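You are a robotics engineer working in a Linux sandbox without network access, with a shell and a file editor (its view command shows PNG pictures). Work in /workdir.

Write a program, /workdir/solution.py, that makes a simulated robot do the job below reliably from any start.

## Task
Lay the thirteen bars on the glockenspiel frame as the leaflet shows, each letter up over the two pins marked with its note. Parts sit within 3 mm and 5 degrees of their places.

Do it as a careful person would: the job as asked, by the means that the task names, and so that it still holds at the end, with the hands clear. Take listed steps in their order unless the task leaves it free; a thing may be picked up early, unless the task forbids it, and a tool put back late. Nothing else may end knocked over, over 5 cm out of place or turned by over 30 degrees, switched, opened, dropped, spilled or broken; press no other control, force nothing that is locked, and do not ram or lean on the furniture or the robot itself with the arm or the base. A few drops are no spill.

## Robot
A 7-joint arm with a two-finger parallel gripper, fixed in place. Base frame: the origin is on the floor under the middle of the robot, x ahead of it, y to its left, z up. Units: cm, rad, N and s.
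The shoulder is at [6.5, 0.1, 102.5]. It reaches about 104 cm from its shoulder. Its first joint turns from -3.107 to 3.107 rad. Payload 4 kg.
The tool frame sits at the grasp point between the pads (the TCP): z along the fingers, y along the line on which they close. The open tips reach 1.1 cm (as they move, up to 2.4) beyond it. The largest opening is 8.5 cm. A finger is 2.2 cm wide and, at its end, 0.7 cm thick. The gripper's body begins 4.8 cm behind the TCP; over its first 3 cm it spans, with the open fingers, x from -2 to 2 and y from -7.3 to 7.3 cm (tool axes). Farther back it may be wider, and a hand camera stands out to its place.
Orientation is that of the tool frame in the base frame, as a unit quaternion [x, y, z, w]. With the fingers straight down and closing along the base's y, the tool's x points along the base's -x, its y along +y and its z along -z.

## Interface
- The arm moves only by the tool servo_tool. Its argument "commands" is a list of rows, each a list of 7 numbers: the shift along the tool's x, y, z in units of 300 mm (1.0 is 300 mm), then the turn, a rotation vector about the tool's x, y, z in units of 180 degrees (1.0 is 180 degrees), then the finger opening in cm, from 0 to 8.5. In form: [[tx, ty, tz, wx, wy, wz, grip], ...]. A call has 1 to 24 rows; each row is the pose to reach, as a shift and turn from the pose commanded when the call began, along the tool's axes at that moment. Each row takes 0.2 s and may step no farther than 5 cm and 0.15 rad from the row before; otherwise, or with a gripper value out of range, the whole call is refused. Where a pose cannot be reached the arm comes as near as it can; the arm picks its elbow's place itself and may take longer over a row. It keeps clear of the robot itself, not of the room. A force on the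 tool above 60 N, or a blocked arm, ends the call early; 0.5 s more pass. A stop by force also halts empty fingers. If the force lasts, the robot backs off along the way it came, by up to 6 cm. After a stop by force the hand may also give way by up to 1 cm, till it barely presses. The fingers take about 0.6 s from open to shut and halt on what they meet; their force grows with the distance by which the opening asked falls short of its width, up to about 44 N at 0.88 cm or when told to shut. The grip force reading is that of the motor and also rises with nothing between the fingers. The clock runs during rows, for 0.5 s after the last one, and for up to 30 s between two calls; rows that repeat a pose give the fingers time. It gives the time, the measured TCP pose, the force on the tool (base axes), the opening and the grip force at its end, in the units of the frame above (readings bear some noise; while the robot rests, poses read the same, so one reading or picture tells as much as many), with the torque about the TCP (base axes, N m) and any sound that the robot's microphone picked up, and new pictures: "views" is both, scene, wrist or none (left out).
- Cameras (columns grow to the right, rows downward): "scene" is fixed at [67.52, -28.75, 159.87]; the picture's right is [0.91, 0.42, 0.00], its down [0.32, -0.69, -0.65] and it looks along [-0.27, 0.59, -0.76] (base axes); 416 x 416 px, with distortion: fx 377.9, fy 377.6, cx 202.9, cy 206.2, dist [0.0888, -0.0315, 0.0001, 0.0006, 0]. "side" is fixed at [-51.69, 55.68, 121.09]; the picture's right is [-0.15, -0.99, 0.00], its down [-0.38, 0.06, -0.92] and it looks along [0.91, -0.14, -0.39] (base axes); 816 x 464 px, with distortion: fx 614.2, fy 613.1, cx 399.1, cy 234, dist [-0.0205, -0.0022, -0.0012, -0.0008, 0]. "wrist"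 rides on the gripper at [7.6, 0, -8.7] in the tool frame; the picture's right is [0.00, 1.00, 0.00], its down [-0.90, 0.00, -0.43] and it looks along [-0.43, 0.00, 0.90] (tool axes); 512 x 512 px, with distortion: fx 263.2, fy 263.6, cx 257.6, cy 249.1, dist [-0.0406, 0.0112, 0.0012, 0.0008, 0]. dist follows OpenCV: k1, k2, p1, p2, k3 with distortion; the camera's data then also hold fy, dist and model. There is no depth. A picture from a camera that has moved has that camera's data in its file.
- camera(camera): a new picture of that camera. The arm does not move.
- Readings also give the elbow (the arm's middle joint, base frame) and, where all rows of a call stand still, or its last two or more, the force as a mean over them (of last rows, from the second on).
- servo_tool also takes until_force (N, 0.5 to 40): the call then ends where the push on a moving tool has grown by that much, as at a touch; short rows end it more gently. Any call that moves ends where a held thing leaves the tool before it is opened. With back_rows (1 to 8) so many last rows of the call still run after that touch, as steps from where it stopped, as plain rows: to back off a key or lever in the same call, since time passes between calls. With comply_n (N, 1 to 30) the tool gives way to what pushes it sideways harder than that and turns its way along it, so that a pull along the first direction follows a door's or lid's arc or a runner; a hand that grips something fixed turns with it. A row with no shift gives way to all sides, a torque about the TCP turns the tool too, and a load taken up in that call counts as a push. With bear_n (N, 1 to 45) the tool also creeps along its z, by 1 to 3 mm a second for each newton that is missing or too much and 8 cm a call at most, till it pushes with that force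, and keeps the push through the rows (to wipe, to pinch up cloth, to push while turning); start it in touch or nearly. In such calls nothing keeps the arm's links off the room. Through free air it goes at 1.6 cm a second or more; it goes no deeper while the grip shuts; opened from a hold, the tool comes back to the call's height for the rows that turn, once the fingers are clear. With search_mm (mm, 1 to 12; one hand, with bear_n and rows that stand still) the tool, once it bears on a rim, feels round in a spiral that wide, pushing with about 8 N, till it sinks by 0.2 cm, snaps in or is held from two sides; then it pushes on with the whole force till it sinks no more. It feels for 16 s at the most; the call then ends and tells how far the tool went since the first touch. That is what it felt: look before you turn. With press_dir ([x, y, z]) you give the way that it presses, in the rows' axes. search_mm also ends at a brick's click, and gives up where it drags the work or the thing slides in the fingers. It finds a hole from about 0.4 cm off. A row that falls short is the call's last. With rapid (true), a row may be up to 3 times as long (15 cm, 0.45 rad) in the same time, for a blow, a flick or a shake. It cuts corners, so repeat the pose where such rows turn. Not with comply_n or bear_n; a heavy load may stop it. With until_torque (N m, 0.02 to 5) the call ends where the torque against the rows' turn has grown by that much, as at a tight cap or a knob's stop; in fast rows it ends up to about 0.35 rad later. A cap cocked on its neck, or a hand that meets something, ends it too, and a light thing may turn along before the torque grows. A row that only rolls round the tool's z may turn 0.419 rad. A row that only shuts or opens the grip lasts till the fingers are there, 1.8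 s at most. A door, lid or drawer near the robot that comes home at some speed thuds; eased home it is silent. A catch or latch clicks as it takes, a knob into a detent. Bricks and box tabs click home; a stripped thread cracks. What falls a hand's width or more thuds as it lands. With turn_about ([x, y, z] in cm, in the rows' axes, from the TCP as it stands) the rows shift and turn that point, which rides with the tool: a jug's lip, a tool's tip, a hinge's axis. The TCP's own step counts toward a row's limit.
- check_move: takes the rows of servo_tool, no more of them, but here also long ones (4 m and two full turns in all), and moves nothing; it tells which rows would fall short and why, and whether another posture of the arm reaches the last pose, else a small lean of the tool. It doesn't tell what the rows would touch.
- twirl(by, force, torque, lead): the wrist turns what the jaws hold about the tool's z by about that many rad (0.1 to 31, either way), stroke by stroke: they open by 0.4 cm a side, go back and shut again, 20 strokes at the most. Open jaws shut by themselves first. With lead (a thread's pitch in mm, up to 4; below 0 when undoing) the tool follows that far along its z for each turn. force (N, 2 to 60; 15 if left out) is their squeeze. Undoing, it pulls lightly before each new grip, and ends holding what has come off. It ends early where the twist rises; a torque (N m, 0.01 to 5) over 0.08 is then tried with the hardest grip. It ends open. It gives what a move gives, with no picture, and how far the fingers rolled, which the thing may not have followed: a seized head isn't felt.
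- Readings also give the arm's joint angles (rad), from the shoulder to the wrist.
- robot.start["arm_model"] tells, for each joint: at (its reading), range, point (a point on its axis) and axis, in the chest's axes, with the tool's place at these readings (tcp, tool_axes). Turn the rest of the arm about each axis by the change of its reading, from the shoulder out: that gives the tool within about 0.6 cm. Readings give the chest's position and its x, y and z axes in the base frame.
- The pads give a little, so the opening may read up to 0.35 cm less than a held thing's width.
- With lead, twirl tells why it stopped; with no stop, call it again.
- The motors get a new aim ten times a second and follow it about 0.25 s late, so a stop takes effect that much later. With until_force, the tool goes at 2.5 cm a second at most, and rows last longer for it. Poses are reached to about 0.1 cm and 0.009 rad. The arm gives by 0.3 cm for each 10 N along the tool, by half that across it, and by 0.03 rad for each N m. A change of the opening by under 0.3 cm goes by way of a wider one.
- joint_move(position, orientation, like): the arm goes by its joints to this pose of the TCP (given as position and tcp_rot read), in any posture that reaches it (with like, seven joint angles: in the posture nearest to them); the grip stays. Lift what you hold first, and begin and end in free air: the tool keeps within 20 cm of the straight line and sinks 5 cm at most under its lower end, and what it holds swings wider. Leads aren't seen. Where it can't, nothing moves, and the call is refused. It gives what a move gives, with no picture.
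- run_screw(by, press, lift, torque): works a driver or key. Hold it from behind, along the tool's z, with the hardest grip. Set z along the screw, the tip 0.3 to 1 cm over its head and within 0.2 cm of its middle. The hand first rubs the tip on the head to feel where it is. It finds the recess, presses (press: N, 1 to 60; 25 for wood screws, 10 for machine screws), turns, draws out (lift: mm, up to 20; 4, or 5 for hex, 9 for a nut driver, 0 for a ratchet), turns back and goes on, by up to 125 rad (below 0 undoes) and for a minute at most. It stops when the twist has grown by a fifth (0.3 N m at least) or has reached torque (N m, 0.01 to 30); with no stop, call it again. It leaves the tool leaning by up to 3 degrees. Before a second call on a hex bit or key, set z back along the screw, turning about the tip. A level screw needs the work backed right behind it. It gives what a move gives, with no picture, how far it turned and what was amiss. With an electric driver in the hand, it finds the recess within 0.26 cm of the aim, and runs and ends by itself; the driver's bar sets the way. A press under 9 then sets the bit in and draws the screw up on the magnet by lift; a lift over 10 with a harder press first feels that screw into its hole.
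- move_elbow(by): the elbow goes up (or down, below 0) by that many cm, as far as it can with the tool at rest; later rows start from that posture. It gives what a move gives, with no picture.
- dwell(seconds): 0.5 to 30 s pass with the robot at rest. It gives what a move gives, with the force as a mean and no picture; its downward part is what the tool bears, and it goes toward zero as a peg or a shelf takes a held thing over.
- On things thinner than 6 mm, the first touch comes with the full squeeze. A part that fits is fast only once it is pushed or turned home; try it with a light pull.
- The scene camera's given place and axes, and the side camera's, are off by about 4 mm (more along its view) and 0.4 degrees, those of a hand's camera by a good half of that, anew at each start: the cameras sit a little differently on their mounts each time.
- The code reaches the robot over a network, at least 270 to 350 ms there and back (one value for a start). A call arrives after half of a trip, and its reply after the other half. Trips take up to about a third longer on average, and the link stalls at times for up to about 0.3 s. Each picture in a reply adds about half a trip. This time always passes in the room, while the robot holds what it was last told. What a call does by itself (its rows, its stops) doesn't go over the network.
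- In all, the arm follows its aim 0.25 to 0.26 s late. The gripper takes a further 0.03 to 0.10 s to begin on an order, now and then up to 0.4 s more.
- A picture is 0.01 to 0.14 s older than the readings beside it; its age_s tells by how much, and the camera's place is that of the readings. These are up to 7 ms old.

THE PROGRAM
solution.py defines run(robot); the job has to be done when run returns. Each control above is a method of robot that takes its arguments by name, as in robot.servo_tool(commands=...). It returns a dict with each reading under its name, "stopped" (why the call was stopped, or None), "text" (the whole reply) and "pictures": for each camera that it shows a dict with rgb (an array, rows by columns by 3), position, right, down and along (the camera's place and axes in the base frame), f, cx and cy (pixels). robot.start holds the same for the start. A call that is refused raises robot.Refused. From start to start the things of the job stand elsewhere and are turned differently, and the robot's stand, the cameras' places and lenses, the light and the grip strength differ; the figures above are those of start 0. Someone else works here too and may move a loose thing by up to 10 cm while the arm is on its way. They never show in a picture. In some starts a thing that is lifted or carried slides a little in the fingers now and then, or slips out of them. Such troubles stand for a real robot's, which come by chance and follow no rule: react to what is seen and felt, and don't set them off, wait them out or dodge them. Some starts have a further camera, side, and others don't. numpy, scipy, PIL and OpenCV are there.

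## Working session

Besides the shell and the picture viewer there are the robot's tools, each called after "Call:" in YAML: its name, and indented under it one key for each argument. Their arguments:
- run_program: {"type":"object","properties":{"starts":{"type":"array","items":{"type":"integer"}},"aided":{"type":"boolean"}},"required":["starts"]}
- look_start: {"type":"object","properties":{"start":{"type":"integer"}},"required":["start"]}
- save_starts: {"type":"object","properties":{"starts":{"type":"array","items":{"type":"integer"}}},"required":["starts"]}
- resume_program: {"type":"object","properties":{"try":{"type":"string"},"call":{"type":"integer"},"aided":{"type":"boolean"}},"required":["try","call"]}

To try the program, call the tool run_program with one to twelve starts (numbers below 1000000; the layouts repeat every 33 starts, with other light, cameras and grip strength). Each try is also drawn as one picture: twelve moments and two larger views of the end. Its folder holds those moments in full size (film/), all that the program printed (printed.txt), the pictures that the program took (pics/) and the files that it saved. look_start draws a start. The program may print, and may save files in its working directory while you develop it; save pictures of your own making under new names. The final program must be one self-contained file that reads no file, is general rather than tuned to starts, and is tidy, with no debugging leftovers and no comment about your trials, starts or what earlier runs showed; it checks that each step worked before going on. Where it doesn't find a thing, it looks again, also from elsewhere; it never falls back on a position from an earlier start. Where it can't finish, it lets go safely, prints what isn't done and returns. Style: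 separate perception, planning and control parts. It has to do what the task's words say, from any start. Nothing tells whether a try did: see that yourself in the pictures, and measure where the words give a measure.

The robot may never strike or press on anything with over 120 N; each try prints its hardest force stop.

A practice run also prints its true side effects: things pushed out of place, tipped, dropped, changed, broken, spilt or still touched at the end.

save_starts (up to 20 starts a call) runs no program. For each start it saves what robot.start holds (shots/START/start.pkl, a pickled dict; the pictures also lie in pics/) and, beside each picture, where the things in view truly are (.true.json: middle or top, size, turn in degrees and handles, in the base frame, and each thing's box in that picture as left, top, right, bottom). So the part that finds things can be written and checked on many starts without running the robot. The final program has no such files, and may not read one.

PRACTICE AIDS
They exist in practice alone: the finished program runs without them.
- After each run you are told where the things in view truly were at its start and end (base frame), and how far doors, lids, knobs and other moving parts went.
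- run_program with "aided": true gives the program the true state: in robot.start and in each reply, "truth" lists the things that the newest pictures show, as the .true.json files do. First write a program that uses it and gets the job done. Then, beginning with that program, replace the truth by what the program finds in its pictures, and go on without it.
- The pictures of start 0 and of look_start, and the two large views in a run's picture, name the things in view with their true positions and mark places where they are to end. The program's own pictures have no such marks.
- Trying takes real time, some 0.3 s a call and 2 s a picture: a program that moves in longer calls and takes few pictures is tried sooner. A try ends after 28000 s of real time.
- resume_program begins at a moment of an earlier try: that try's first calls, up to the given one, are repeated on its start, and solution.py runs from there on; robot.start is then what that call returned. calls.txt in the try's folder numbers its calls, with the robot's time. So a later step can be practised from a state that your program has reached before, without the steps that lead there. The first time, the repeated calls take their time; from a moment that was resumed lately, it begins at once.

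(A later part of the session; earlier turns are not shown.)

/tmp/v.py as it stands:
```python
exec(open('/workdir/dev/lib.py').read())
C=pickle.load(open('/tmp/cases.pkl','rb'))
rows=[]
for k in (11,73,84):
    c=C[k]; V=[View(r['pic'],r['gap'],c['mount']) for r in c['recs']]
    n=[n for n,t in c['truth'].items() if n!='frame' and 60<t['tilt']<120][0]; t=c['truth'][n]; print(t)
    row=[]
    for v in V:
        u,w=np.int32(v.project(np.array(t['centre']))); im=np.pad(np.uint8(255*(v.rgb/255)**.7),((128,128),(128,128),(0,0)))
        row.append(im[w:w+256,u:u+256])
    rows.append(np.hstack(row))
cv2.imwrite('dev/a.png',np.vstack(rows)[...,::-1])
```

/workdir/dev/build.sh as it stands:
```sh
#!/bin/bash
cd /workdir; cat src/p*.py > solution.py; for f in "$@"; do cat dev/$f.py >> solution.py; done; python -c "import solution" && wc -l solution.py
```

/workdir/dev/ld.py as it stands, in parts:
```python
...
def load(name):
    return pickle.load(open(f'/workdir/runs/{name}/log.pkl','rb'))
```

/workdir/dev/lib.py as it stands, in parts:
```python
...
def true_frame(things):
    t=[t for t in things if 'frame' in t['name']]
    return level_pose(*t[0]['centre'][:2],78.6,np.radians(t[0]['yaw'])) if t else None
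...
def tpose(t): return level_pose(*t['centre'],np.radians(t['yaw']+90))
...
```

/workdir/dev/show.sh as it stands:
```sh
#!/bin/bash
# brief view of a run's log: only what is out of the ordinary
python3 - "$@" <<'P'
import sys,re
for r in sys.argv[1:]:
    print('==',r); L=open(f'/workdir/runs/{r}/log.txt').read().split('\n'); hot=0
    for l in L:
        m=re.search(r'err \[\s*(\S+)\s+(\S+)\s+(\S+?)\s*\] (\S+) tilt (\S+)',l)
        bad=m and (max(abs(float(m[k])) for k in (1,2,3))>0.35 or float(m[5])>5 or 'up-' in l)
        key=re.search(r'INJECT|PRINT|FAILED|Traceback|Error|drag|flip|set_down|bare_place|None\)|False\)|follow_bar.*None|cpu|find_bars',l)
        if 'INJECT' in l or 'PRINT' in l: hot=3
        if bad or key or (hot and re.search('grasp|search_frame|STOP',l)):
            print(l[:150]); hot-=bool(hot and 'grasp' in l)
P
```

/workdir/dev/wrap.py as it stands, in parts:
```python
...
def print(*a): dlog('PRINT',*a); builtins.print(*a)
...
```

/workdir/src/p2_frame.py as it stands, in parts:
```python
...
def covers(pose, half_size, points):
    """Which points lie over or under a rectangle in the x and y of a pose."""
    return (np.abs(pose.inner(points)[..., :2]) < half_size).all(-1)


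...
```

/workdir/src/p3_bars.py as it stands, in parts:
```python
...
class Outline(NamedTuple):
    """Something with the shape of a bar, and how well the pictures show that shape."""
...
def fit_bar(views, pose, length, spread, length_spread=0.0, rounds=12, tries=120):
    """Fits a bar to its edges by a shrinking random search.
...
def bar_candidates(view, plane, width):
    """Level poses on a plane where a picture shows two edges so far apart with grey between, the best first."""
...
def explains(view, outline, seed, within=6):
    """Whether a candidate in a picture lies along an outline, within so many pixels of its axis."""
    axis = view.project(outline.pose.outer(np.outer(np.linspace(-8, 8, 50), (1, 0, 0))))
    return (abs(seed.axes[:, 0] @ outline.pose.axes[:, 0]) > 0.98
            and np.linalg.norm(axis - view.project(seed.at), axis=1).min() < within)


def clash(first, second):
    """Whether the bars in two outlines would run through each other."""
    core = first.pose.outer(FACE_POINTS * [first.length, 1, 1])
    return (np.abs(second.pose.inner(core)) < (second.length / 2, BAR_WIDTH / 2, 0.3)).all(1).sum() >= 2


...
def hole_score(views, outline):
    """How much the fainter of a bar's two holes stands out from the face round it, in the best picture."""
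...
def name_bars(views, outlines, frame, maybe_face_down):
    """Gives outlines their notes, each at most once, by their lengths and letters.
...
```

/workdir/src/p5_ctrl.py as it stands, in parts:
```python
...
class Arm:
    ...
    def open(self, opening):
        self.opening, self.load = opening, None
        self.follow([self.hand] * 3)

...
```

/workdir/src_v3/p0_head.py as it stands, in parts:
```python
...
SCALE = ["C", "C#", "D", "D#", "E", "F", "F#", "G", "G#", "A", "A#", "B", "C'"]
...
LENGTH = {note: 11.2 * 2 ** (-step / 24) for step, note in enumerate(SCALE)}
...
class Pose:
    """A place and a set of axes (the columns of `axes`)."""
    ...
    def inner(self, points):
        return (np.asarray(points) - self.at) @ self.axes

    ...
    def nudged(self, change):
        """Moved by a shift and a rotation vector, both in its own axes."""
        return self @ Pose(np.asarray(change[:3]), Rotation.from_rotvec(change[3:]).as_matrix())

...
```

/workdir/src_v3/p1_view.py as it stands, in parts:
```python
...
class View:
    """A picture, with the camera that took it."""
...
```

Call:
run_program:
  starts: [46,50,51,54]
  aided: true

```text
start 46: the program ran to its end; ended at 608 s after 252 calls; force stops 0; side effects: none; picture: runs/024_start46/film.png
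truly, at the start (base frame, cm): natural note bar middle [10.0, 65.5, 77.9], turned -39.0 degrees; sharp note bar middle [16.6, 60.9, 77.9], turned -38.0 degrees; natural note bar middle [65.7, 8.3, 77.9], turned -46.0 degrees; sharp note bar middle [52.3, 21.5, 77.9], turned -44.0 degrees; natural note bar middle [3.7, 70.6, 77.9], turned -39.0 degrees; natural note bar middle [56.0, 18.5, 77.9], turned -47.0 degrees; sharp note bar middle [22.9, 55.8, 77.9], turned -36.0 degrees; natural note bar middle [13.4, 63.3, 77.9], turned -35.0 degrees; sharp note bar middle [62.5, 11.7, 77.9], turned -49.0 degrees; natural note bar middle [49.0, 24.9, 77.9], turned -47.0 degrees; sharp note bar middle [6.9, 68.1, 77.9], turned -36.0 degrees; natural note bar middle [59.2, 15.1, 77.9], turned -44.0 degrees; natural note bar middle [19.7, 58.2, 77.9], turned -39.0 degrees; glockenspiel frame middle [42.4, 49.5, 77.9], turned -45.0 degrees; drive pedal footswitch middle [60.7, 37.4, 80.6], slid to -0.0 (shut 0.0, open 0.2); bar rest middle [57.4, 16.6, 76.8], turned -46.0 degrees
truly, at the end (base frame, cm): natural note bar middle [31.1, 52.7, 78.8], turned -45.0 degrees; sharp note bar middle [40.1, 59.9, 78.8], turned -45.0 degrees; natural note bar middle [33.3, 51.0, 78.8], turned -45.0 degrees; sharp note bar middle [42.0, 57.5, 78.8], turned -45.0 degrees; natural note bar middle [35.5, 49.2, 78.8], turned -45.0 degrees; natural note bar middle [37.7, 47.2, 78.8], turned -45.0 degrees; sharp note bar middle [45.7, 53.2, 78.8], turned -45.0 degrees; natural note bar middle [39.9, 45.4, 78.8], turned -46.0 degrees; sharp note bar middle [47.6, 50.8, 78.8], turned -45.0 degrees; natural note bar middle [42.0, 43.4, 78.8], turned -45.0 degrees; sharp note bar middle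 [49.5, 48.5, 78.8], turned -45.0 degrees; natural note bar middle [44.3, 41.6, 78.8], turned -45.0 degrees; natural note bar middle [46.4, 39.5, 78.8], turned -46.0 degrees; glockenspiel frame middle [42.3, 49.7, 77.9], turned -45.0 degrees; drive pedal footswitch middle [60.7, 37.4, 80.6], slid to -0.0 (shut 0.0, open 0.2); drive gain knob middle [64.6, 43.7, 80.3], turned to 135.0 degrees (shut 0.0, open 270.0)
truly, parts that move: drive pedal footswitch slides from 0 (shut) to 2 (open) mm: -0 at the start, -0 to -0 on the way, -0 at the end; echo pedal footswitch slides from 0 (shut) to 2 (open) mm: -0 at the start, -0 to -0 on the way, -0 at the end; metronome switch turns from -12 (shut) to 12 (open) degrees: -12 at the start, -12 to -12 on the way, -12 at the end; tempo dial turns from 0 (shut) to 270 (open) degrees: 67.5 at the start, 67.5 to 67.5 on the way, 67.5 at the end; drive gain knob turns from 0 (shut) to 270 (open) degrees: 135 at the start, 135 to 135 on the way, 135 at the end
D#: the bar is not where it was
D: the bar slipped out of the fingers
D: the bar slipped out of the fingers
E: the bar slipped out of the fingers
E: the bar slipped out of the fingers
All thirteen bars lie on their pins.

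start 50: the program ran to its end; ended at 1047 s after 372 calls; force stops 0; side effects: none; picture: runs/024_start50/film.png
truly, at the start (base frame, cm): natural note bar middle [10.4, 58.9, 77.9], turned -57.0 degrees; sharp note bar middle [15.3, 52.4, 77.9], turned -55.0 degrees; natural note bar middle [70.7, 2.2, 77.9], turned -36.0 degrees; sharp note bar middle [55.3, 13.0, 77.9], turned -35.0 degrees; natural note bar middle [6.0, 65.6, 77.9], turned -57.0 degrees; natural note bar middle [59.4, 10.6, 77.9], turned -38.0 degrees; sharp note bar middle [19.7, 45.7, 77.9], turned -54.0 degrees; natural note bar middle [13.0, 55.7, 77.9], turned -52.0 degrees; sharp note bar middle [67.0, 5.0, 77.9], turned -39.0 degrees; natural note bar middle [51.5, 15.8, 77.9], turned -38.0 degrees; sharp note bar middle [8.3, 62.3, 77.9], turned -54.0 degrees; natural note bar middle [63.2, 7.8, 77.9], turned -35.0 degrees; natural note bar middle [17.4, 49.0, 77.9], turned -57.0 degrees; drive pedal footswitch middle [60.7, 30.3, 80.6], slid to -0.0 (shut 0.0, open 0.2); glockenspiel frame middle [42.4, 42.4, 77.9], turned -45.0 degrees; drive gain knob middle [64.6, 36.6, 80.3], turned to 135.0 degrees (shut 0.0, open 270.0)
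truly, at the end (base frame, cm): natural note bar middle [30.9, 45.7, 78.8], turned -45.0 degrees; sharp note bar middle [40.2, 52.7, 78.8], turned -45.0 degrees; natural note bar middle [33.4, 43.8, 78.8], turned -45.0 degrees; sharp note bar middle [42.0, 50.4, 78.8], turned -45.0 degrees; natural note bar middle [35.7, 42.0, 78.8], turned -45.0 degrees; natural note bar middle [37.8, 40.1, 78.8], turned -45.0 degrees; sharp note bar middle [45.7, 46.1, 78.8], turned -45.0 degrees; natural note bar middle [39.9, 38.3, 78.8], turned -45.0 degrees; sharp note bar middle [47.5, 43.8, 78.8], turned -45.0 degrees; natural note bar middle [42.2, 36.5, 78.8], turned -45.0 degrees; sharp note bar middle [49.6, 41.6, 78.8], turned -45.0 degrees; natural note bar middle [44.5, 34.3, 78.8], turned -45.0 degrees; natural note bar middle [46.6, 32.3, 78.8], turned -45.0 degrees; glockenspiel frame middle [42.3, 42.6, 77.9], turned -45.0 degrees; drive pedal footswitch middle [60.7, 30.3, 80.6], slid to -0.0 (shut 0.0, open 0.2); drive gain knob middle [64.6, 36.6, 80.3], turned to 135.0 degrees (shut 0.0, open 270.0)
truly, parts that move: drive pedal footswitch slides from 0 (shut) to 2 (open) mm: -0 at the start, -0 to -0 on the way, -0 at the end; drive gain knob turns from 0 (shut) to 270 (open) degrees: 135 at the start, 135 to 135 on the way, 135 at the end; echo pedal footswitch slides from 0 (shut) to 2 (open) mm: -0 at the start, -0 to -0 on the way, -0 at the end; tempo dial turns from 0 (shut) to 270 (open) degrees: 67.5 at the start, 67.5 to 67.5 on the way, 67.5 at the end; metronome switch turns from -12 (shut) to 12 (open) degrees: -12 at the start, -12 to -12 on the way, -12 at the end
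D#: the bar is not where it was
D: the bar slipped out of the fingers
D: the bar slipped out of the fingers
D: the bar slipped out of the fingers
D: the bar slipped out of the fingers
D: the bar slipped out of the fingers
E: the bar slipped out of the fingers
D: the fingers did not close on a bar
All thirteen bars lie on their pins.

start 51: the program ran to its end; ended at 1607 s after 406 calls; force stops 0; side effects: none; picture: runs/024_start51/film.png
truly, at the start (base frame, cm): natural note bar middle [17.0, 58.3, 77.9], turned -44.0 degrees; sharp note bar middle [23.2, 53.2, 77.9], turned -42.0 degrees; natural note bar middle [75.7, 0.7, 77.9], turned -41.0 degrees; sharp note bar middle [61.3, 12.8, 77.9], turned -39.0 degrees; natural note bar middle [11.1, 63.8, 77.9], turned -44.0 degrees; natural note bar middle [65.2, 10.1, 77.9], turned -42.0 degrees; sharp note bar middle [29.1, 47.6, 77.9], turned -41.0 degrees; natural note bar middle [20.2, 55.8, 77.9], turned -39.0 degrees; sharp note bar middle [72.2, 3.8, 77.9], turned -44.0 degrees; natural note bar middle [57.7, 15.9, 77.9], turned -42.0 degrees; sharp note bar middle [14.2, 61.2, 77.9], turned -41.0 degrees; natural note bar middle [68.7, 7.0, 77.9], turned -39.0 degrees; natural note bar middle [26.1, 50.3, 77.9], turned -44.0 degrees; bar rest middle [20.2, 55.8, 76.8], turned -41.0 degrees
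truly, at the end (base frame, cm): natural note bar middle [38.1, 45.7, 78.8], turned -45.0 degrees; sharp note bar middle [47.1, 52.8, 78.8], turned -45.0 degrees; natural note bar middle [40.3, 43.9, 78.8], turned -45.0 degrees; sharp note bar middle [49.0, 50.4, 78.8], turned -46.0 degrees; natural note bar middle [42.6, 42.1, 78.8], turned -45.0 degrees; natural note bar middle [44.7, 40.2, 78.8], turned -45.0 degrees; sharp note bar middle [52.7, 46.1, 78.8], turned -45.0 degrees; natural note bar middle [46.9, 38.3, 78.8], turned -45.0 degrees; sharp note bar middle [54.5, 43.8, 78.8], turned -45.0 degrees; natural note bar middle [49.2, 36.4, 78.8], turned -45.0 degrees; sharp note bar middle [56.6, 41.5, 78.8], turned -45.0 degrees; natural note bar middle [51.4, 34.5, 78.8], turned -45.0 degrees; natural note bar middle [47.2, 36.4, 79.6], turned 46.0 degrees; glockenspiel frame middle [49.3, 42.6, 77.9], turned -45.0 degrees; drive pedal footswitch middle [67.8, 30.3, 80.6], slid to -0.0 (shut 0.0, open 0.2); drive gain knob middle [71.7, 36.6, 80.3], turned to 135.0 degrees (shut 0.0, open 270.0)
truly, parts that move: drive pedal footswitch slides from 0 (shut) to 2 (open) mm: -0 at the start, -0 to -0 on the way, -0 at the end; drive gain knob turns from 0 (shut) to 270 (open) degrees: 135 at the start, 135 to 135 on the way, 135 at the end; echo pedal footswitch slides from 0 (shut) to 2 (open) mm: -0 at the start, -0 to -0 on the way, -0 at the end; metronome switch turns from -12 (shut) to 12 (open) degrees: -12 at the start, -12 to -12 on the way, -12 at the end; tempo dial turns from 0 (shut) to 270 (open) degrees: 67.5 at the start, 67.5 to 67.5 on the way, 67.5 at the end; second alt key slides from 0 (shut) to 2 (open) mm: -0 at the start, -0 to -0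 on the way, -0 at the end; forward arrow key slides from 0 (shut) to 2 (open) mm: -0 at the start, -0 to -0 on the way, -0 at the end
D#: the bar is not where it was
G: the bar slipped out of the fingers
A: the bar slipped out of the fingers
A: the bar slipped out of the fingers
C': the bar slipped out of the fingers
C': the bar is not where it was
C': the bar is nowhere to be seen
C': the bar is nowhere to be seen
Stopped: the search has taken too long
Not done: these bars are not on their pins: C'

start 54: the program ran to its end; ended at 878 s after 338 calls; force stops 0; side effects: none; picture: runs/024_start54/film.png
truly, at the start (base frame, cm): natural note bar middle [10.7, 69.1, 77.9], turned -47.0 degrees; sharp note bar middle [16.6, 63.6, 77.9], turned -46.0 degrees; natural note bar middle [70.3, 16.1, 77.9], turned -43.0 degrees; sharp note bar middle [56.4, 28.7, 77.9], turned -42.0 degrees; natural note bar middle [5.2, 74.9, 77.9], turned -47.0 degrees; natural note bar middle [60.2, 25.8, 77.9], turned -45.0 degrees; sharp note bar middle [22.1, 57.7, 77.9], turned -44.0 degrees; natural note bar middle [13.7, 66.4, 77.9], turned -43.0 degrees; sharp note bar middle [66.9, 19.3, 77.9], turned -46.0 degrees; natural note bar middle [53.0, 31.9, 77.9], turned -45.0 degrees; sharp note bar middle [8.0, 72.1, 77.9], turned -44.0 degrees; natural note bar middle [63.6, 22.6, 77.9], turned -42.0 degrees; natural note bar middle [19.2, 60.5, 77.9], turned -47.0 degrees; bar rest middle [13.7, 66.4, 76.8], turned -45.0 degrees; glockenspiel frame middle [46.0, 53.0, 77.9], turned -45.0 degrees; tempo dial middle [29.6, 81.0, 79.5], turned to 67.5 degrees (shut 0.0, open 270.0)
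truly, at the end (base frame, cm): natural note bar middle [34.6, 56.4, 78.8], turned -45.0 degrees; sharp note bar middle [43.9, 63.3, 78.8], turned -45.0 degrees; natural note bar middle [37.0, 54.5, 78.8], turned -45.0 degrees; sharp note bar middle [45.7, 61.0, 78.8], turned -45.0 degrees; natural note bar middle [39.1, 52.6, 78.8], turned -45.0 degrees; natural note bar middle [41.3, 50.8, 78.8], turned -45.0 degrees; sharp note bar middle [49.6, 56.7, 78.8], turned -45.0 degrees; natural note bar middle [43.5, 48.9, 78.8], turned -45.0 degrees; sharp note bar middle [51.2, 54.5, 78.8], turned -45.0 degrees; natural note bar middle [45.8, 46.9, 78.8], turned -45.0 degrees; sharp note bar middle [53.2, 52.3, 78.8], turned -45.0 degrees; natural note bar middle [48.0, 45.1, 78.8], turned -45.0 degrees; natural note bar middle [50.2, 43.2, 78.8], turned -45.0 degrees; glockenspiel frame middle [45.9, 53.2, 77.9], turned -45.0 degrees; drive pedal footswitch middle [64.3, 40.9, 80.6], slid to -0.0 (shut 0.0, open 0.2); drive gain knob middle [68.2, 47.2, 80.3], turned to 135.0 degrees (shut 0.0, open 270.0)
truly, parts that move: tempo dial turns from 0 (shut) to 270 (open) degrees: 67.5 at the start, 67.5 to 67.5 on the way, 67.5 at the end; drive pedal footswitch slides from 0 (shut) to 2 (open) mm: -0 at the start, -0 to -0 on the way, -0 at the end; drive gain knob turns from 0 (shut) to 270 (open) degrees: 135 at the start, 135 to 135 on the way, 135 at the end; echo pedal footswitch slides from 0 (shut) to 2 (open) mm: -0 at the start, -0 to -0 on the way, -0 at the end; metronome switch turns from -12 (shut) to 12 (open) degrees: -12 at the start, -12 to -12 on the way, -12 at the end
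C#: the bar slipped out of the fingers
C#: the bar is not where it was
G#: the bar slipped out of the fingers
A#: the bar is not where it was
F: the bar slipped out of the fingers
F: the bar slipped out of the fingers
All thirteen bars lie on their pins.
```

```bash
cd /workdir; dev/show.sh 024_start51 | grep -v 'find_bars -> $' | tail -22;  dev/show.sh 024_start50 | grep -v 'find_bars -> $' | sed -n 8,70p; python dev/cases.py | grep start51 | head -12
```

```text
#240 place FAILED the bar slipped out of the fingers
PRINT C': the bar slipped out of the fingers
#269 find_bars -> [] t=784
#279 find_bars -> [] t=847
#288 find_bars -> [] t=905
        C' [-1.62 53.87 77.93] h-43 up-1.00 o0.32 l0.47 | err [-48.82  17.47  -1.67] -179 tilt 90 t=933
PRINT C': the bar is not where it was
#300 find_bars -> [] t=967
#305 find_bars -> [] t=998
#314 find_bars -> [] t=1061
#344 find_bars -> [] t=1238
#348 find_bars -> [] t=1262
PRINT C': the bar is nowhere to be seen
#355 find_bars -> [] t=1299
#360 find_bars -> [] t=1328
#369 find_bars -> [] t=1386
#399 find_bars -> [] t=1560
#403 find_bars -> [] t=1584
PRINT C': the bar is nowhere to be seen
PRINT Stopped: the search has taken too long
PRINT Not done: these bars are not on their pins: C'
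cpu 653.5732160260001
#41 grasp -> G(P[19.78 45.54 76.89] [ 35.4   0.  180. ] op3.2 sp1.00 True) t=115
#57 grasp -> G(P[67.11  4.92 76.89] [ 50.6   0.  180. ] op3.2 sp1.00 True) t=151
INJECT frame belief shift [-4.97 -4.    0.  ] 0.2276883862669163
#92 grasp -> G(P[70.83  2.03 76.89] [ 53.6   0.  180. ] op3.2 sp1.00 True) t=226
#99 search_frame -> P[42.44 42.43 78.54] [-45.   0.   0.] 0.69 t=247
INJECT drop at row 4 of 7
#100 place FAILED the bar slipped out of the fingers
PRINT D: the bar slipped out of the fingers
        D [35.39 41.55 79.43] h68 up-0.77 o0.54 l0.28 | err [ 0.09 -0.05 -0.07] 180 tilt 137 t=266
#108 grasp -> G(P[35.01 41.78 78.87] [  67.6    0.  -140.7] op3.2 sp0.71 False) t=277
#110 bare_place -> P[29.98 31.35 75.94] [-45.1   0.    0. ] t=281
#119 set_down -> None t=301
        D [30.01 31.32 76.19] h-46 up-1.00 o0.73 l0.29 | err [ 0.11 -0.08 -0.51] 179 tilt 179 t=315
#125 grasp -> G(P[30.1  31.31 75.97] [-45.6   0.  180. ] op3.2 sp0.22 False) t=330
#127 bare_place -> P[30.93 30.88 75.94] [-45.1   0.    0. ] t=336
   #132 advance/rearrange/flip STOP stopped in row 8: the held thing left the tool; the commande [30.77 30.86 84.9 ] [1.1, 1.0, -1.3] 1.37
#132 flip FAILED the bar slipped out of the fingers
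PRINT D: the bar slipped out of the fingers
        D [29.26 29.82 76.19] h111 up-1.00 o0.74 l0.27 | err [ 0.06 -0.08 -0.01] 0 tilt 180 t=363
#138 grasp -> G(P[29.37 29.8  75.97] [111.1   0.  180. ] op3.2 sp0.22 False) t=375
#140 bare_place -> P[29.98 31.35 75.94] [-45.1   0.    0. ] t=380
#150 set_down -> None t=405
        D [30.16 31.27 76.19] h-45 up-1.00 o0.74 l0.25 | err [ 0.06 -0.03 -0.01] -0 tilt 180 t=418
#156 grasp -> G(P[30.24 31.27 75.97] [-45.7   0.  180. ] op3.2 sp0.22 False) t=430
#158 bare_place -> P[30.22 31.12 75.94] [-45.1   0.    0. ] t=436
   #163 advance/rearrange/flip STOP stopped in row 10: the held thing left the tool; the command [30.45 31.09 84.98] [0.8, -0.8, -0.6] 1.33
#163 flip FAILED the bar slipped out of the fingers
PRINT D: the bar slipped out of the fingers
        D [29.79 30.7  76.19] h106 up-1.00 o0.74 l0.22 | err [ 0.09 -0.   -0.01] 180 tilt 180 t=463
#169 grasp -> G(P[29.89 30.64 75.97] [105.6   0.  180. ] op3.2 sp0.22 False) t=479
#171 bare_place -> P[29.75 31.59 75.94] [-45.1   0.    0. ] t=484
   #178 rearrange/set_down/feel STOP stopped in row 9: the force on the tool changed by as much a [29.8  31.67 78.44] [-0.3, 0.0, 0.8] 2.0
#180 set_down -> None t=508
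        D [29.93 31.57 76.19] h-45 up-1.00 o0.73 l0.23 | err [ 0.13 -0.03 -0.01] 180 tilt 180 t=522
#186 grasp -> G(P[30.02 31.54 75.97] [-45.5   0.  180. ] op3.2 sp0.22 False) t=539
#188 bare_place -> P[28.81 32.54 75.94] [-45.1   0.    0. ] t=546
   #194 rearrange/flip/feel STOP stopped in row 5: the force on the tool changed by as much a [28.29 33.32 82.18] [0.8, -0.4, 0.6] 2.01
#197 flip D -> None t=569
#202 grasp -> G(P[26.46 35.26 75.97] [134.7   0.  180. ] op3.2 sp0.22 True) t=583
INJECT drop at row 11 of 16
#208 place FAILED the bar slipped out of the fingers
PRINT D: the bar slipped out of the fingers
        D [32.22 42.02 79.41] h73 up0.79 o0.51 l0.89 | err [ 0.02  0.02 -0.09] -0 tilt 48 t=626
#213 grasp -> G(P[32.14 43.3  78.81] [  72.3    0.  -142.4] op3.2 sp0.74 True) t=626
INJECT drop at row 2 of 9
#219 place FAILED the bar slipped out of the fingers
PRINT D: the bar slipped out of the fingers
        D [33.97 42.77 79.29] h84 up-1.00 o0.62 l0.28 | err [ 0.07 -0.03 -0.11] 180 tilt 172 t=660
#225 grasp -> G(P[34.11 43.93 79.04] [ 83.8   0.  180. ] op3.2 sp0.25 False) t=670
#227 bare_place -> P[29.94 31.35 75.94] [-45.   0.   0.] t=674
#236 set_down -> None t=695
#236 grasp -> G(P[ 6.09 65.65 76.89] [ 32.6   0.  180. ] op3.2 sp1.00 True) t=695
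INJECT drop at row 5 of 15
#242 place FAILED the bar slipped out of the fingers
PRINT E: the bar slipped out of the fingers
        D [30.03 31.24 76.19] h-47 up-1.00 o0.70 l0.28 | err [ 0.03 -0.16 -0.01] 179 tilt 180
        E [21.55 52.73 77.94] h37 up0.94 o0.67 l0.90 | err [0.05 0.03 0.04] 0 tilt 20 t=724
#247 grasp -> G(P[21.55 52.73 76.96] [ 37.4   0.  180. ] op3.2 sp0.97 True) t=724
#248 follow_bar E -> E [21.49 52.75 77.96] h37 up0.94 o0.74 l0.87 | err [-0.01  0.05  0.06] -0 tilt 20 t=738
#258 grasp -> G(P[59.56 10.59 76.89] [ 52.1   0.  180. ] op3.2 sp1.00 True) t=754
#269 grasp -> G(P[13.05 55.8  76.89] [ 36.9   0.  180. ] op3.2 sp1.00 True) t=778
#320 grasp -> G(P[30.15 31.37 75.97] [-46.7   0.  180. ] op3.2 sp0.22 False) t=879
#322 bare_place -> P[28.44 33.   75.94] [-45.3   0.    0. ] t=885
23 024_start51 27 5 []
24 024_start51 55 5 []
25 024_start51 136 5 [('G', 167, array([266., 166.]))]
26 024_start51 153 5 [('G', 180, array([257., 168.]))]
27 024_start51 158 5 [('G', 180, array([228., 209.]))]
28 024_start51 175 5 []
29 024_start51 197 5 []
30 024_start51 208 5 []
31 024_start51 241 5 [("C'", 90, array([166., 189.]))]
32 024_start51 246 5 [("C'", 90, array([297., 242.]))]
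33 024_start51 251 5 []
34 024_start51 256 5 []
```

```bash
cd /workdir; sed -i 's/for k in (11,73,84)/for k in (31,32)/' /tmp/v.py; sed -i 's/\*\*\.7/**1.0/' /tmp/v.py; python /tmp/v.py; cat > /tmp/w.py <<'EOF'
exec(open('/workdir/dev/lib.py').read())
C=pickle.load(open('/tmp/cases.pkl','rb'))
for k in (31,32):
    c=C[k]; V=[View(r['pic'],r['gap'],c['mount']) for r in c['recs']]; T=c['truth']; frame=true_frame([T['frame']]); cam=V[0].camera
    sight=cam.axes@np.array([0,-0.31,0.96]); z=frame.at[2]-0.4; plane=Pose(cam.at+sight*(z-cam.at[2])/sight[2],frame.axes)
    p=tpose(T["C'"]).nudged([0,0,0,np.pi/2,0,0]); o=fit_bar(V,p,LENGTH["C'"],(0.3, 0.25, 0.15, 0.1, 0.02, 0.03),0.2)
    print('true fit',o.score,hole_score(V,o),o.pose.at-p.at,plane.inner(p.at),[(b.note,b.letter_score) for b in name_bars(V,[o],frame,SCALE)])
    known=[Outline(tpose(t),LENGTH[n],.6) for n,t in T.items() if n not in('frame',"C'")]
    print('clash',[clash(o,q) for q in known])
    for v in V:
        seeds=[s for s in bar_candidates(v,plane,0.7) if covers(plane,(12,9),s.at) and not any(explains(v,q,s,18) for q in known)]
        print(len(seeds),[explains(v,o,s,18) for s in seeds])
EOF
python /tmp/w.py
```

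```text
{'name': 'natural note bar', 'centre': [47.2, 36.4, 79.6], 'size': [2.0, 7.9, 0.5], 'yaw': 46.0, 'tilt': 90, 'foot_top_z': [78.6, 80.6]}
{'name': 'natural note bar', 'centre': [47.2, 36.4, 79.6], 'size': [2.0, 7.9, 0.5], 'yaw': 46.0, 'tilt': 90, 'foot_top_z': [78.6, 80.6]}
true fit 0.2431236863365787 -0.0022187862 [-0.422  0.222  0.372] [-6.996 -1.714  1.4  ] []
clash [np.False_, np.False_, np.False_, np.False_, np.False_, np.False_, np.False_, np.False_, np.False_, np.False_, np.False_, np.False_]
7 [np.False_, np.False_, np.False_, np.False_, np.False_, np.False_, np.False_]
7 [np.False_, np.False_, np.False_, np.False_, np.False_, np.False_, np.False_]
5 [np.False_, np.False_, np.False_, np.False_, np.False_]
9 [np.False_, np.False_, np.False_, np.False_, np.False_, np.False_, np.False_, np.False_, np.False_]
5 [np.False_, np.False_, np.False_, np.False_, np.False_]
true fit 0.2946365230454519 -0.00066514034 [ 0.162 -0.376 -0.201] [ 3.261 -5.928  1.4  ] []
clash [np.False_, np.False_, np.False_, np.False_, np.False_, np.False_, np.False_, np.True_, np.False_, np.True_, np.False_, np.False_]
3 [np.False_, np.False_, np.False_]
4 [np.False_, np.False_, np.False_, np.False_]
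1 [np.False_]
3 [np.False_, np.False_, np.False_]
8 [np.False_, np.False_, np.False_, np.False_, np.False_, np.False_, np.False_, np.False_]
```

View /workdir/dev/a.png

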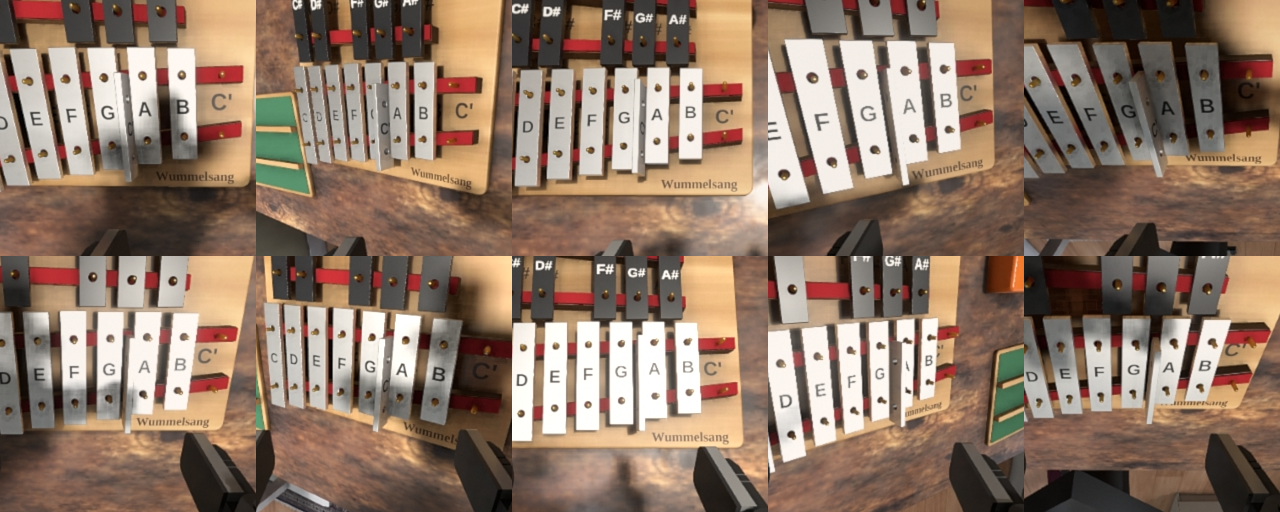

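```bash
cd /workdir; rm runs/024*/log.pkl; dev/build.sh; cp -r src src_v4; awk 'length>120{print FILENAME": "FNR}' solution.py; grep -n -i -E 'truth|open\(|pickle|trial|debug|start [0-9]|earlier|print\(' solution.py; python - <<'EOF'
import ast,re
s=open('/workdir/solution.py').read(); t=ast.parse(s)
names=set()
for n in ast.walk(t):
    if isinstance(n,(ast.FunctionDef,ast.ClassDef)): names.add(n.name)
    if isinstance(n,ast.Name) and isinstance(n.ctx,ast.Store): names.add(n.id)
    if isinstance(n,ast.alias): names.add(n.asname or n.name)
for n in names:
    if len(re.findall(r'\b'+n+r'\b',s))<2: print('unused',n)
for f in ast.walk(t):
    if isinstance(f,ast.FunctionDef):
        st={n.id for n in ast.walk(f) if isinstance(n,ast.Name) and isinstance(n.ctx,ast.Store)}|{a.arg for a in f.args.args}
        ld={n.id for n in ast.walk(f) if isinstance(n,ast.Name) and isinstance(n.ctx,ast.Load)}
        if st-ld-{'_','self'}: print(f.name,st-ld)
import builtins
alln=names|{a.arg for a in ast.walk(t) if isinstance(a,ast.arg)}|set(dir(builtins))|{h.name for h in ast.walk(t) if isinstance(h,ast.ExceptHandler)}
print('undefined',{n.id for n in ast.walk(t) if isinstance(n,ast.Name)}-alln)
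EOF
sed -n '/    def inspect/,/    def bare_place/p;/# ---- the whole job/,$p' solution.py
```

```text
1453 solution.py
949:        print(f"{step}: {setback}")
1031:    def open(self, opening):
1291:                self.arm.open(BAR_WIDTH + 0.25)
1314:        self.arm.open(opening)
1336:        self.arm.open(BAR_WIDTH + 1.5)
1345:        self.arm.open(0.0)
1370:            self.arm.open(min(self.arm.reply["finger_gap"] + 0.4, WIDE_OPEN))
1389:        print(f"{note}: {setback}")
1405:                print(f"{note}: the bar is nowhere to be seen")
1447:        print("Stopped:", reason)
1451:        print("Not done: these bars are not on their pins:", ", ".join(job.unfinished()))
1453:        print("All thirteen bars lie on their pins.")
unused __matmul__
undefined set()
    def inspect(self, point, thorough=False):
        """Looks at the bars round a point; if thorough, also for those that lie tilted, face down or in glare."""
        right, back, _ = self.frame.inner(point)
        plane = self.frame @ level_pose(right, min(back, FARTHEST_LOOK), REST_HEIGHT + BAR_THICKNESS - FELT_HEIGHT, 0)
        hands = [self.planner.viewpoint(plane.outer([x, 0, 0]), self.ahead, 10, lean, roll)
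                 for x, lean, roll in (SLANTED_VIEWS if thorough else STEEP_VIEWS)]
        hands = [hand for hand in hands if hand]
        if len(hands) < 3:
            return
        self.arm.opening = WIDE_OPEN
        views = [self.look_from(hand) for hand in hands]
        missing = self.unknown_notes() if thorough else []
        expected = self.known_bars() + [Bar(note, slot(self.frame, note)) for note in missing]
        expected = [bar for bar in expected if covers(plane, SURVEY_RADIUS + 5, bar.pose.at)]
        for bar in expected:
            if thorough and bar.note in self.loose and covers(plane, SURVEY_RADIUS, bar.pose.at):
                self.lose_sight_of(bar.note, bar.pose.at)
        bars = find_bars(views, plane, self.frame, expected, self.unknown_notes() if thorough else [], thorough)
        frame_in_doubt = any(bar.note in self.laid or covers(self.frame, BOARD_HALF_SIZE + 3, bar.pose.at)
                             for bar in bars if not is_seated(bar, self.frame))
        if frame_in_doubt and not self.track_frame(views[0], *bars):
            self.refind_frame()
        for bar in bars:
            self.record(bar)

    def search(self, note):
        """Looks for a bar where it was last, or else on the bar rests, and then all along the desk."""
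        places = [self.frame.outer([x, y, 0]) for x in (0, -22, 22, -42, 42) for y in (-13, 0)]
        if note in self.last_place:
            last = self.last_place[note]
            places = [last] + sorted(places, key=lambda place: np.linalg.norm(place - last))
        else:
            places = self.rests + places
        for place in places:
            if self.arm.reply["clock"] > TIME_LIMIT:
                raise OutOfTime("the search has taken too long")
            with reporting(f"looking for {note}"):
                self.inspect(place, thorough=True)
            if note not in self.unknown_notes():
                return True
        return False

    def bare_place(self, bar):
    # ---- the whole job ----

    def advance(self, note):
        """Lays a loose bar on its pins, or else prepares it for that."""
        if self.loose[note].pose.axes[2, 2] < -ON_EDGE and self.read_closely(note):
            return
        grasp = self.planner.grasp(self.loose[note], self.frame, self.known_bars(but=note), self.failed[note])
        if grasp is None or len(self.failed[note]) >= 3:
            return self.drag(note)
        if not grasp.direct:
            return self.rearrange(note, grasp)
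        self.place(note, self.pick(note, grasp))
        self.check_seats([note], lambda: self.planner.viewpoint(slot(self.frame, note).at, self.ahead, 4.5))

    def recover(self, note, setback):
        """Gets the hand free after a setback with a bar, which will then be searched for."""
        print(f"{note}: {setback}")
        maybe_blocked = self.arm.load and covers(self.frame, BOARD_HALF_SIZE, self.arm.hand.at)
        with reporting("letting go"):
            self.let_go()
        self.lose_sight_of(note, self.loose[note].pose.at if note in self.loose else self.arm.hand.at)
        if maybe_blocked:
            with reporting("looking at the pins"):
                self.inspect(slot(self.frame, note).at, thorough=True)

    def lay_bars(self):
        """Works through the bars in the leaflet's order, but first through those that lie loose on the frame."""
        steps = dict.fromkeys(SCALE, STEPS_PER_BAR)
        while notes := [note for note in self.unfinished() if steps[note]]:
            note = max(notes, key=lambda note: obstruction(self.last_place.get(note), self.frame))
            steps[note] -= 1
            if note in self.unknown_notes() and not self.search(note):
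                print(f"{note}: the bar is nowhere to be seen")
                steps[note] = 0
            elif note in self.loose:
                try:
                    self.advance(note)
                except Setback as setback:
                    self.recover(note, setback)

    def review(self):
        """Looks over the laid bars once more: each half of the frame from above, and from more sides if in doubt."""
        self.arm.opening = WIDE_OPEN
        for side in (-1, 1):
            notes = [note for note in SCALE if note in self.laid and np.copysign(1, COLUMN[note]) == side]
            self.check_seats(notes, lambda: self.planner.viewpoint(self.frame.outer([5 * side, -1, 0]), self.ahead, 11))
            for note in notes:
                if note in self.unknown_notes():
                    self.inspect(slot(self.frame, note).at, thorough=True)

    def work(self):
        self.rests = [rest for rest in self.find_frame() if self.frame.inner(rest)[1] < FARTHEST_LOOK]
        for rest in self.rests:
            if self.unknown_notes():
                with reporting("looking at a bar rest"):
                    self.inspect(rest)
        for _ in range(3):
            self.lay_bars()
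            with reporting("looking over the frame"):
                self.review()
            if not self.unfinished():
                break

    def withdraw(self):
        if self.frame:
            self.let_go()
            self.arm.rise(self.desk + 15)


def run(robot):
    job = Job(robot)
    try:
        job.work()
    except (Setback, OutOfTime) as reason:
        print("Stopped:", reason)
    with reporting("withdrawing"):
        job.withdraw()
    if job.unfinished():
        print("Not done: these bars are not on their pins:", ", ".join(job.unfinished()))
    else:
        print("All thirteen bars lie on their pins.")
```

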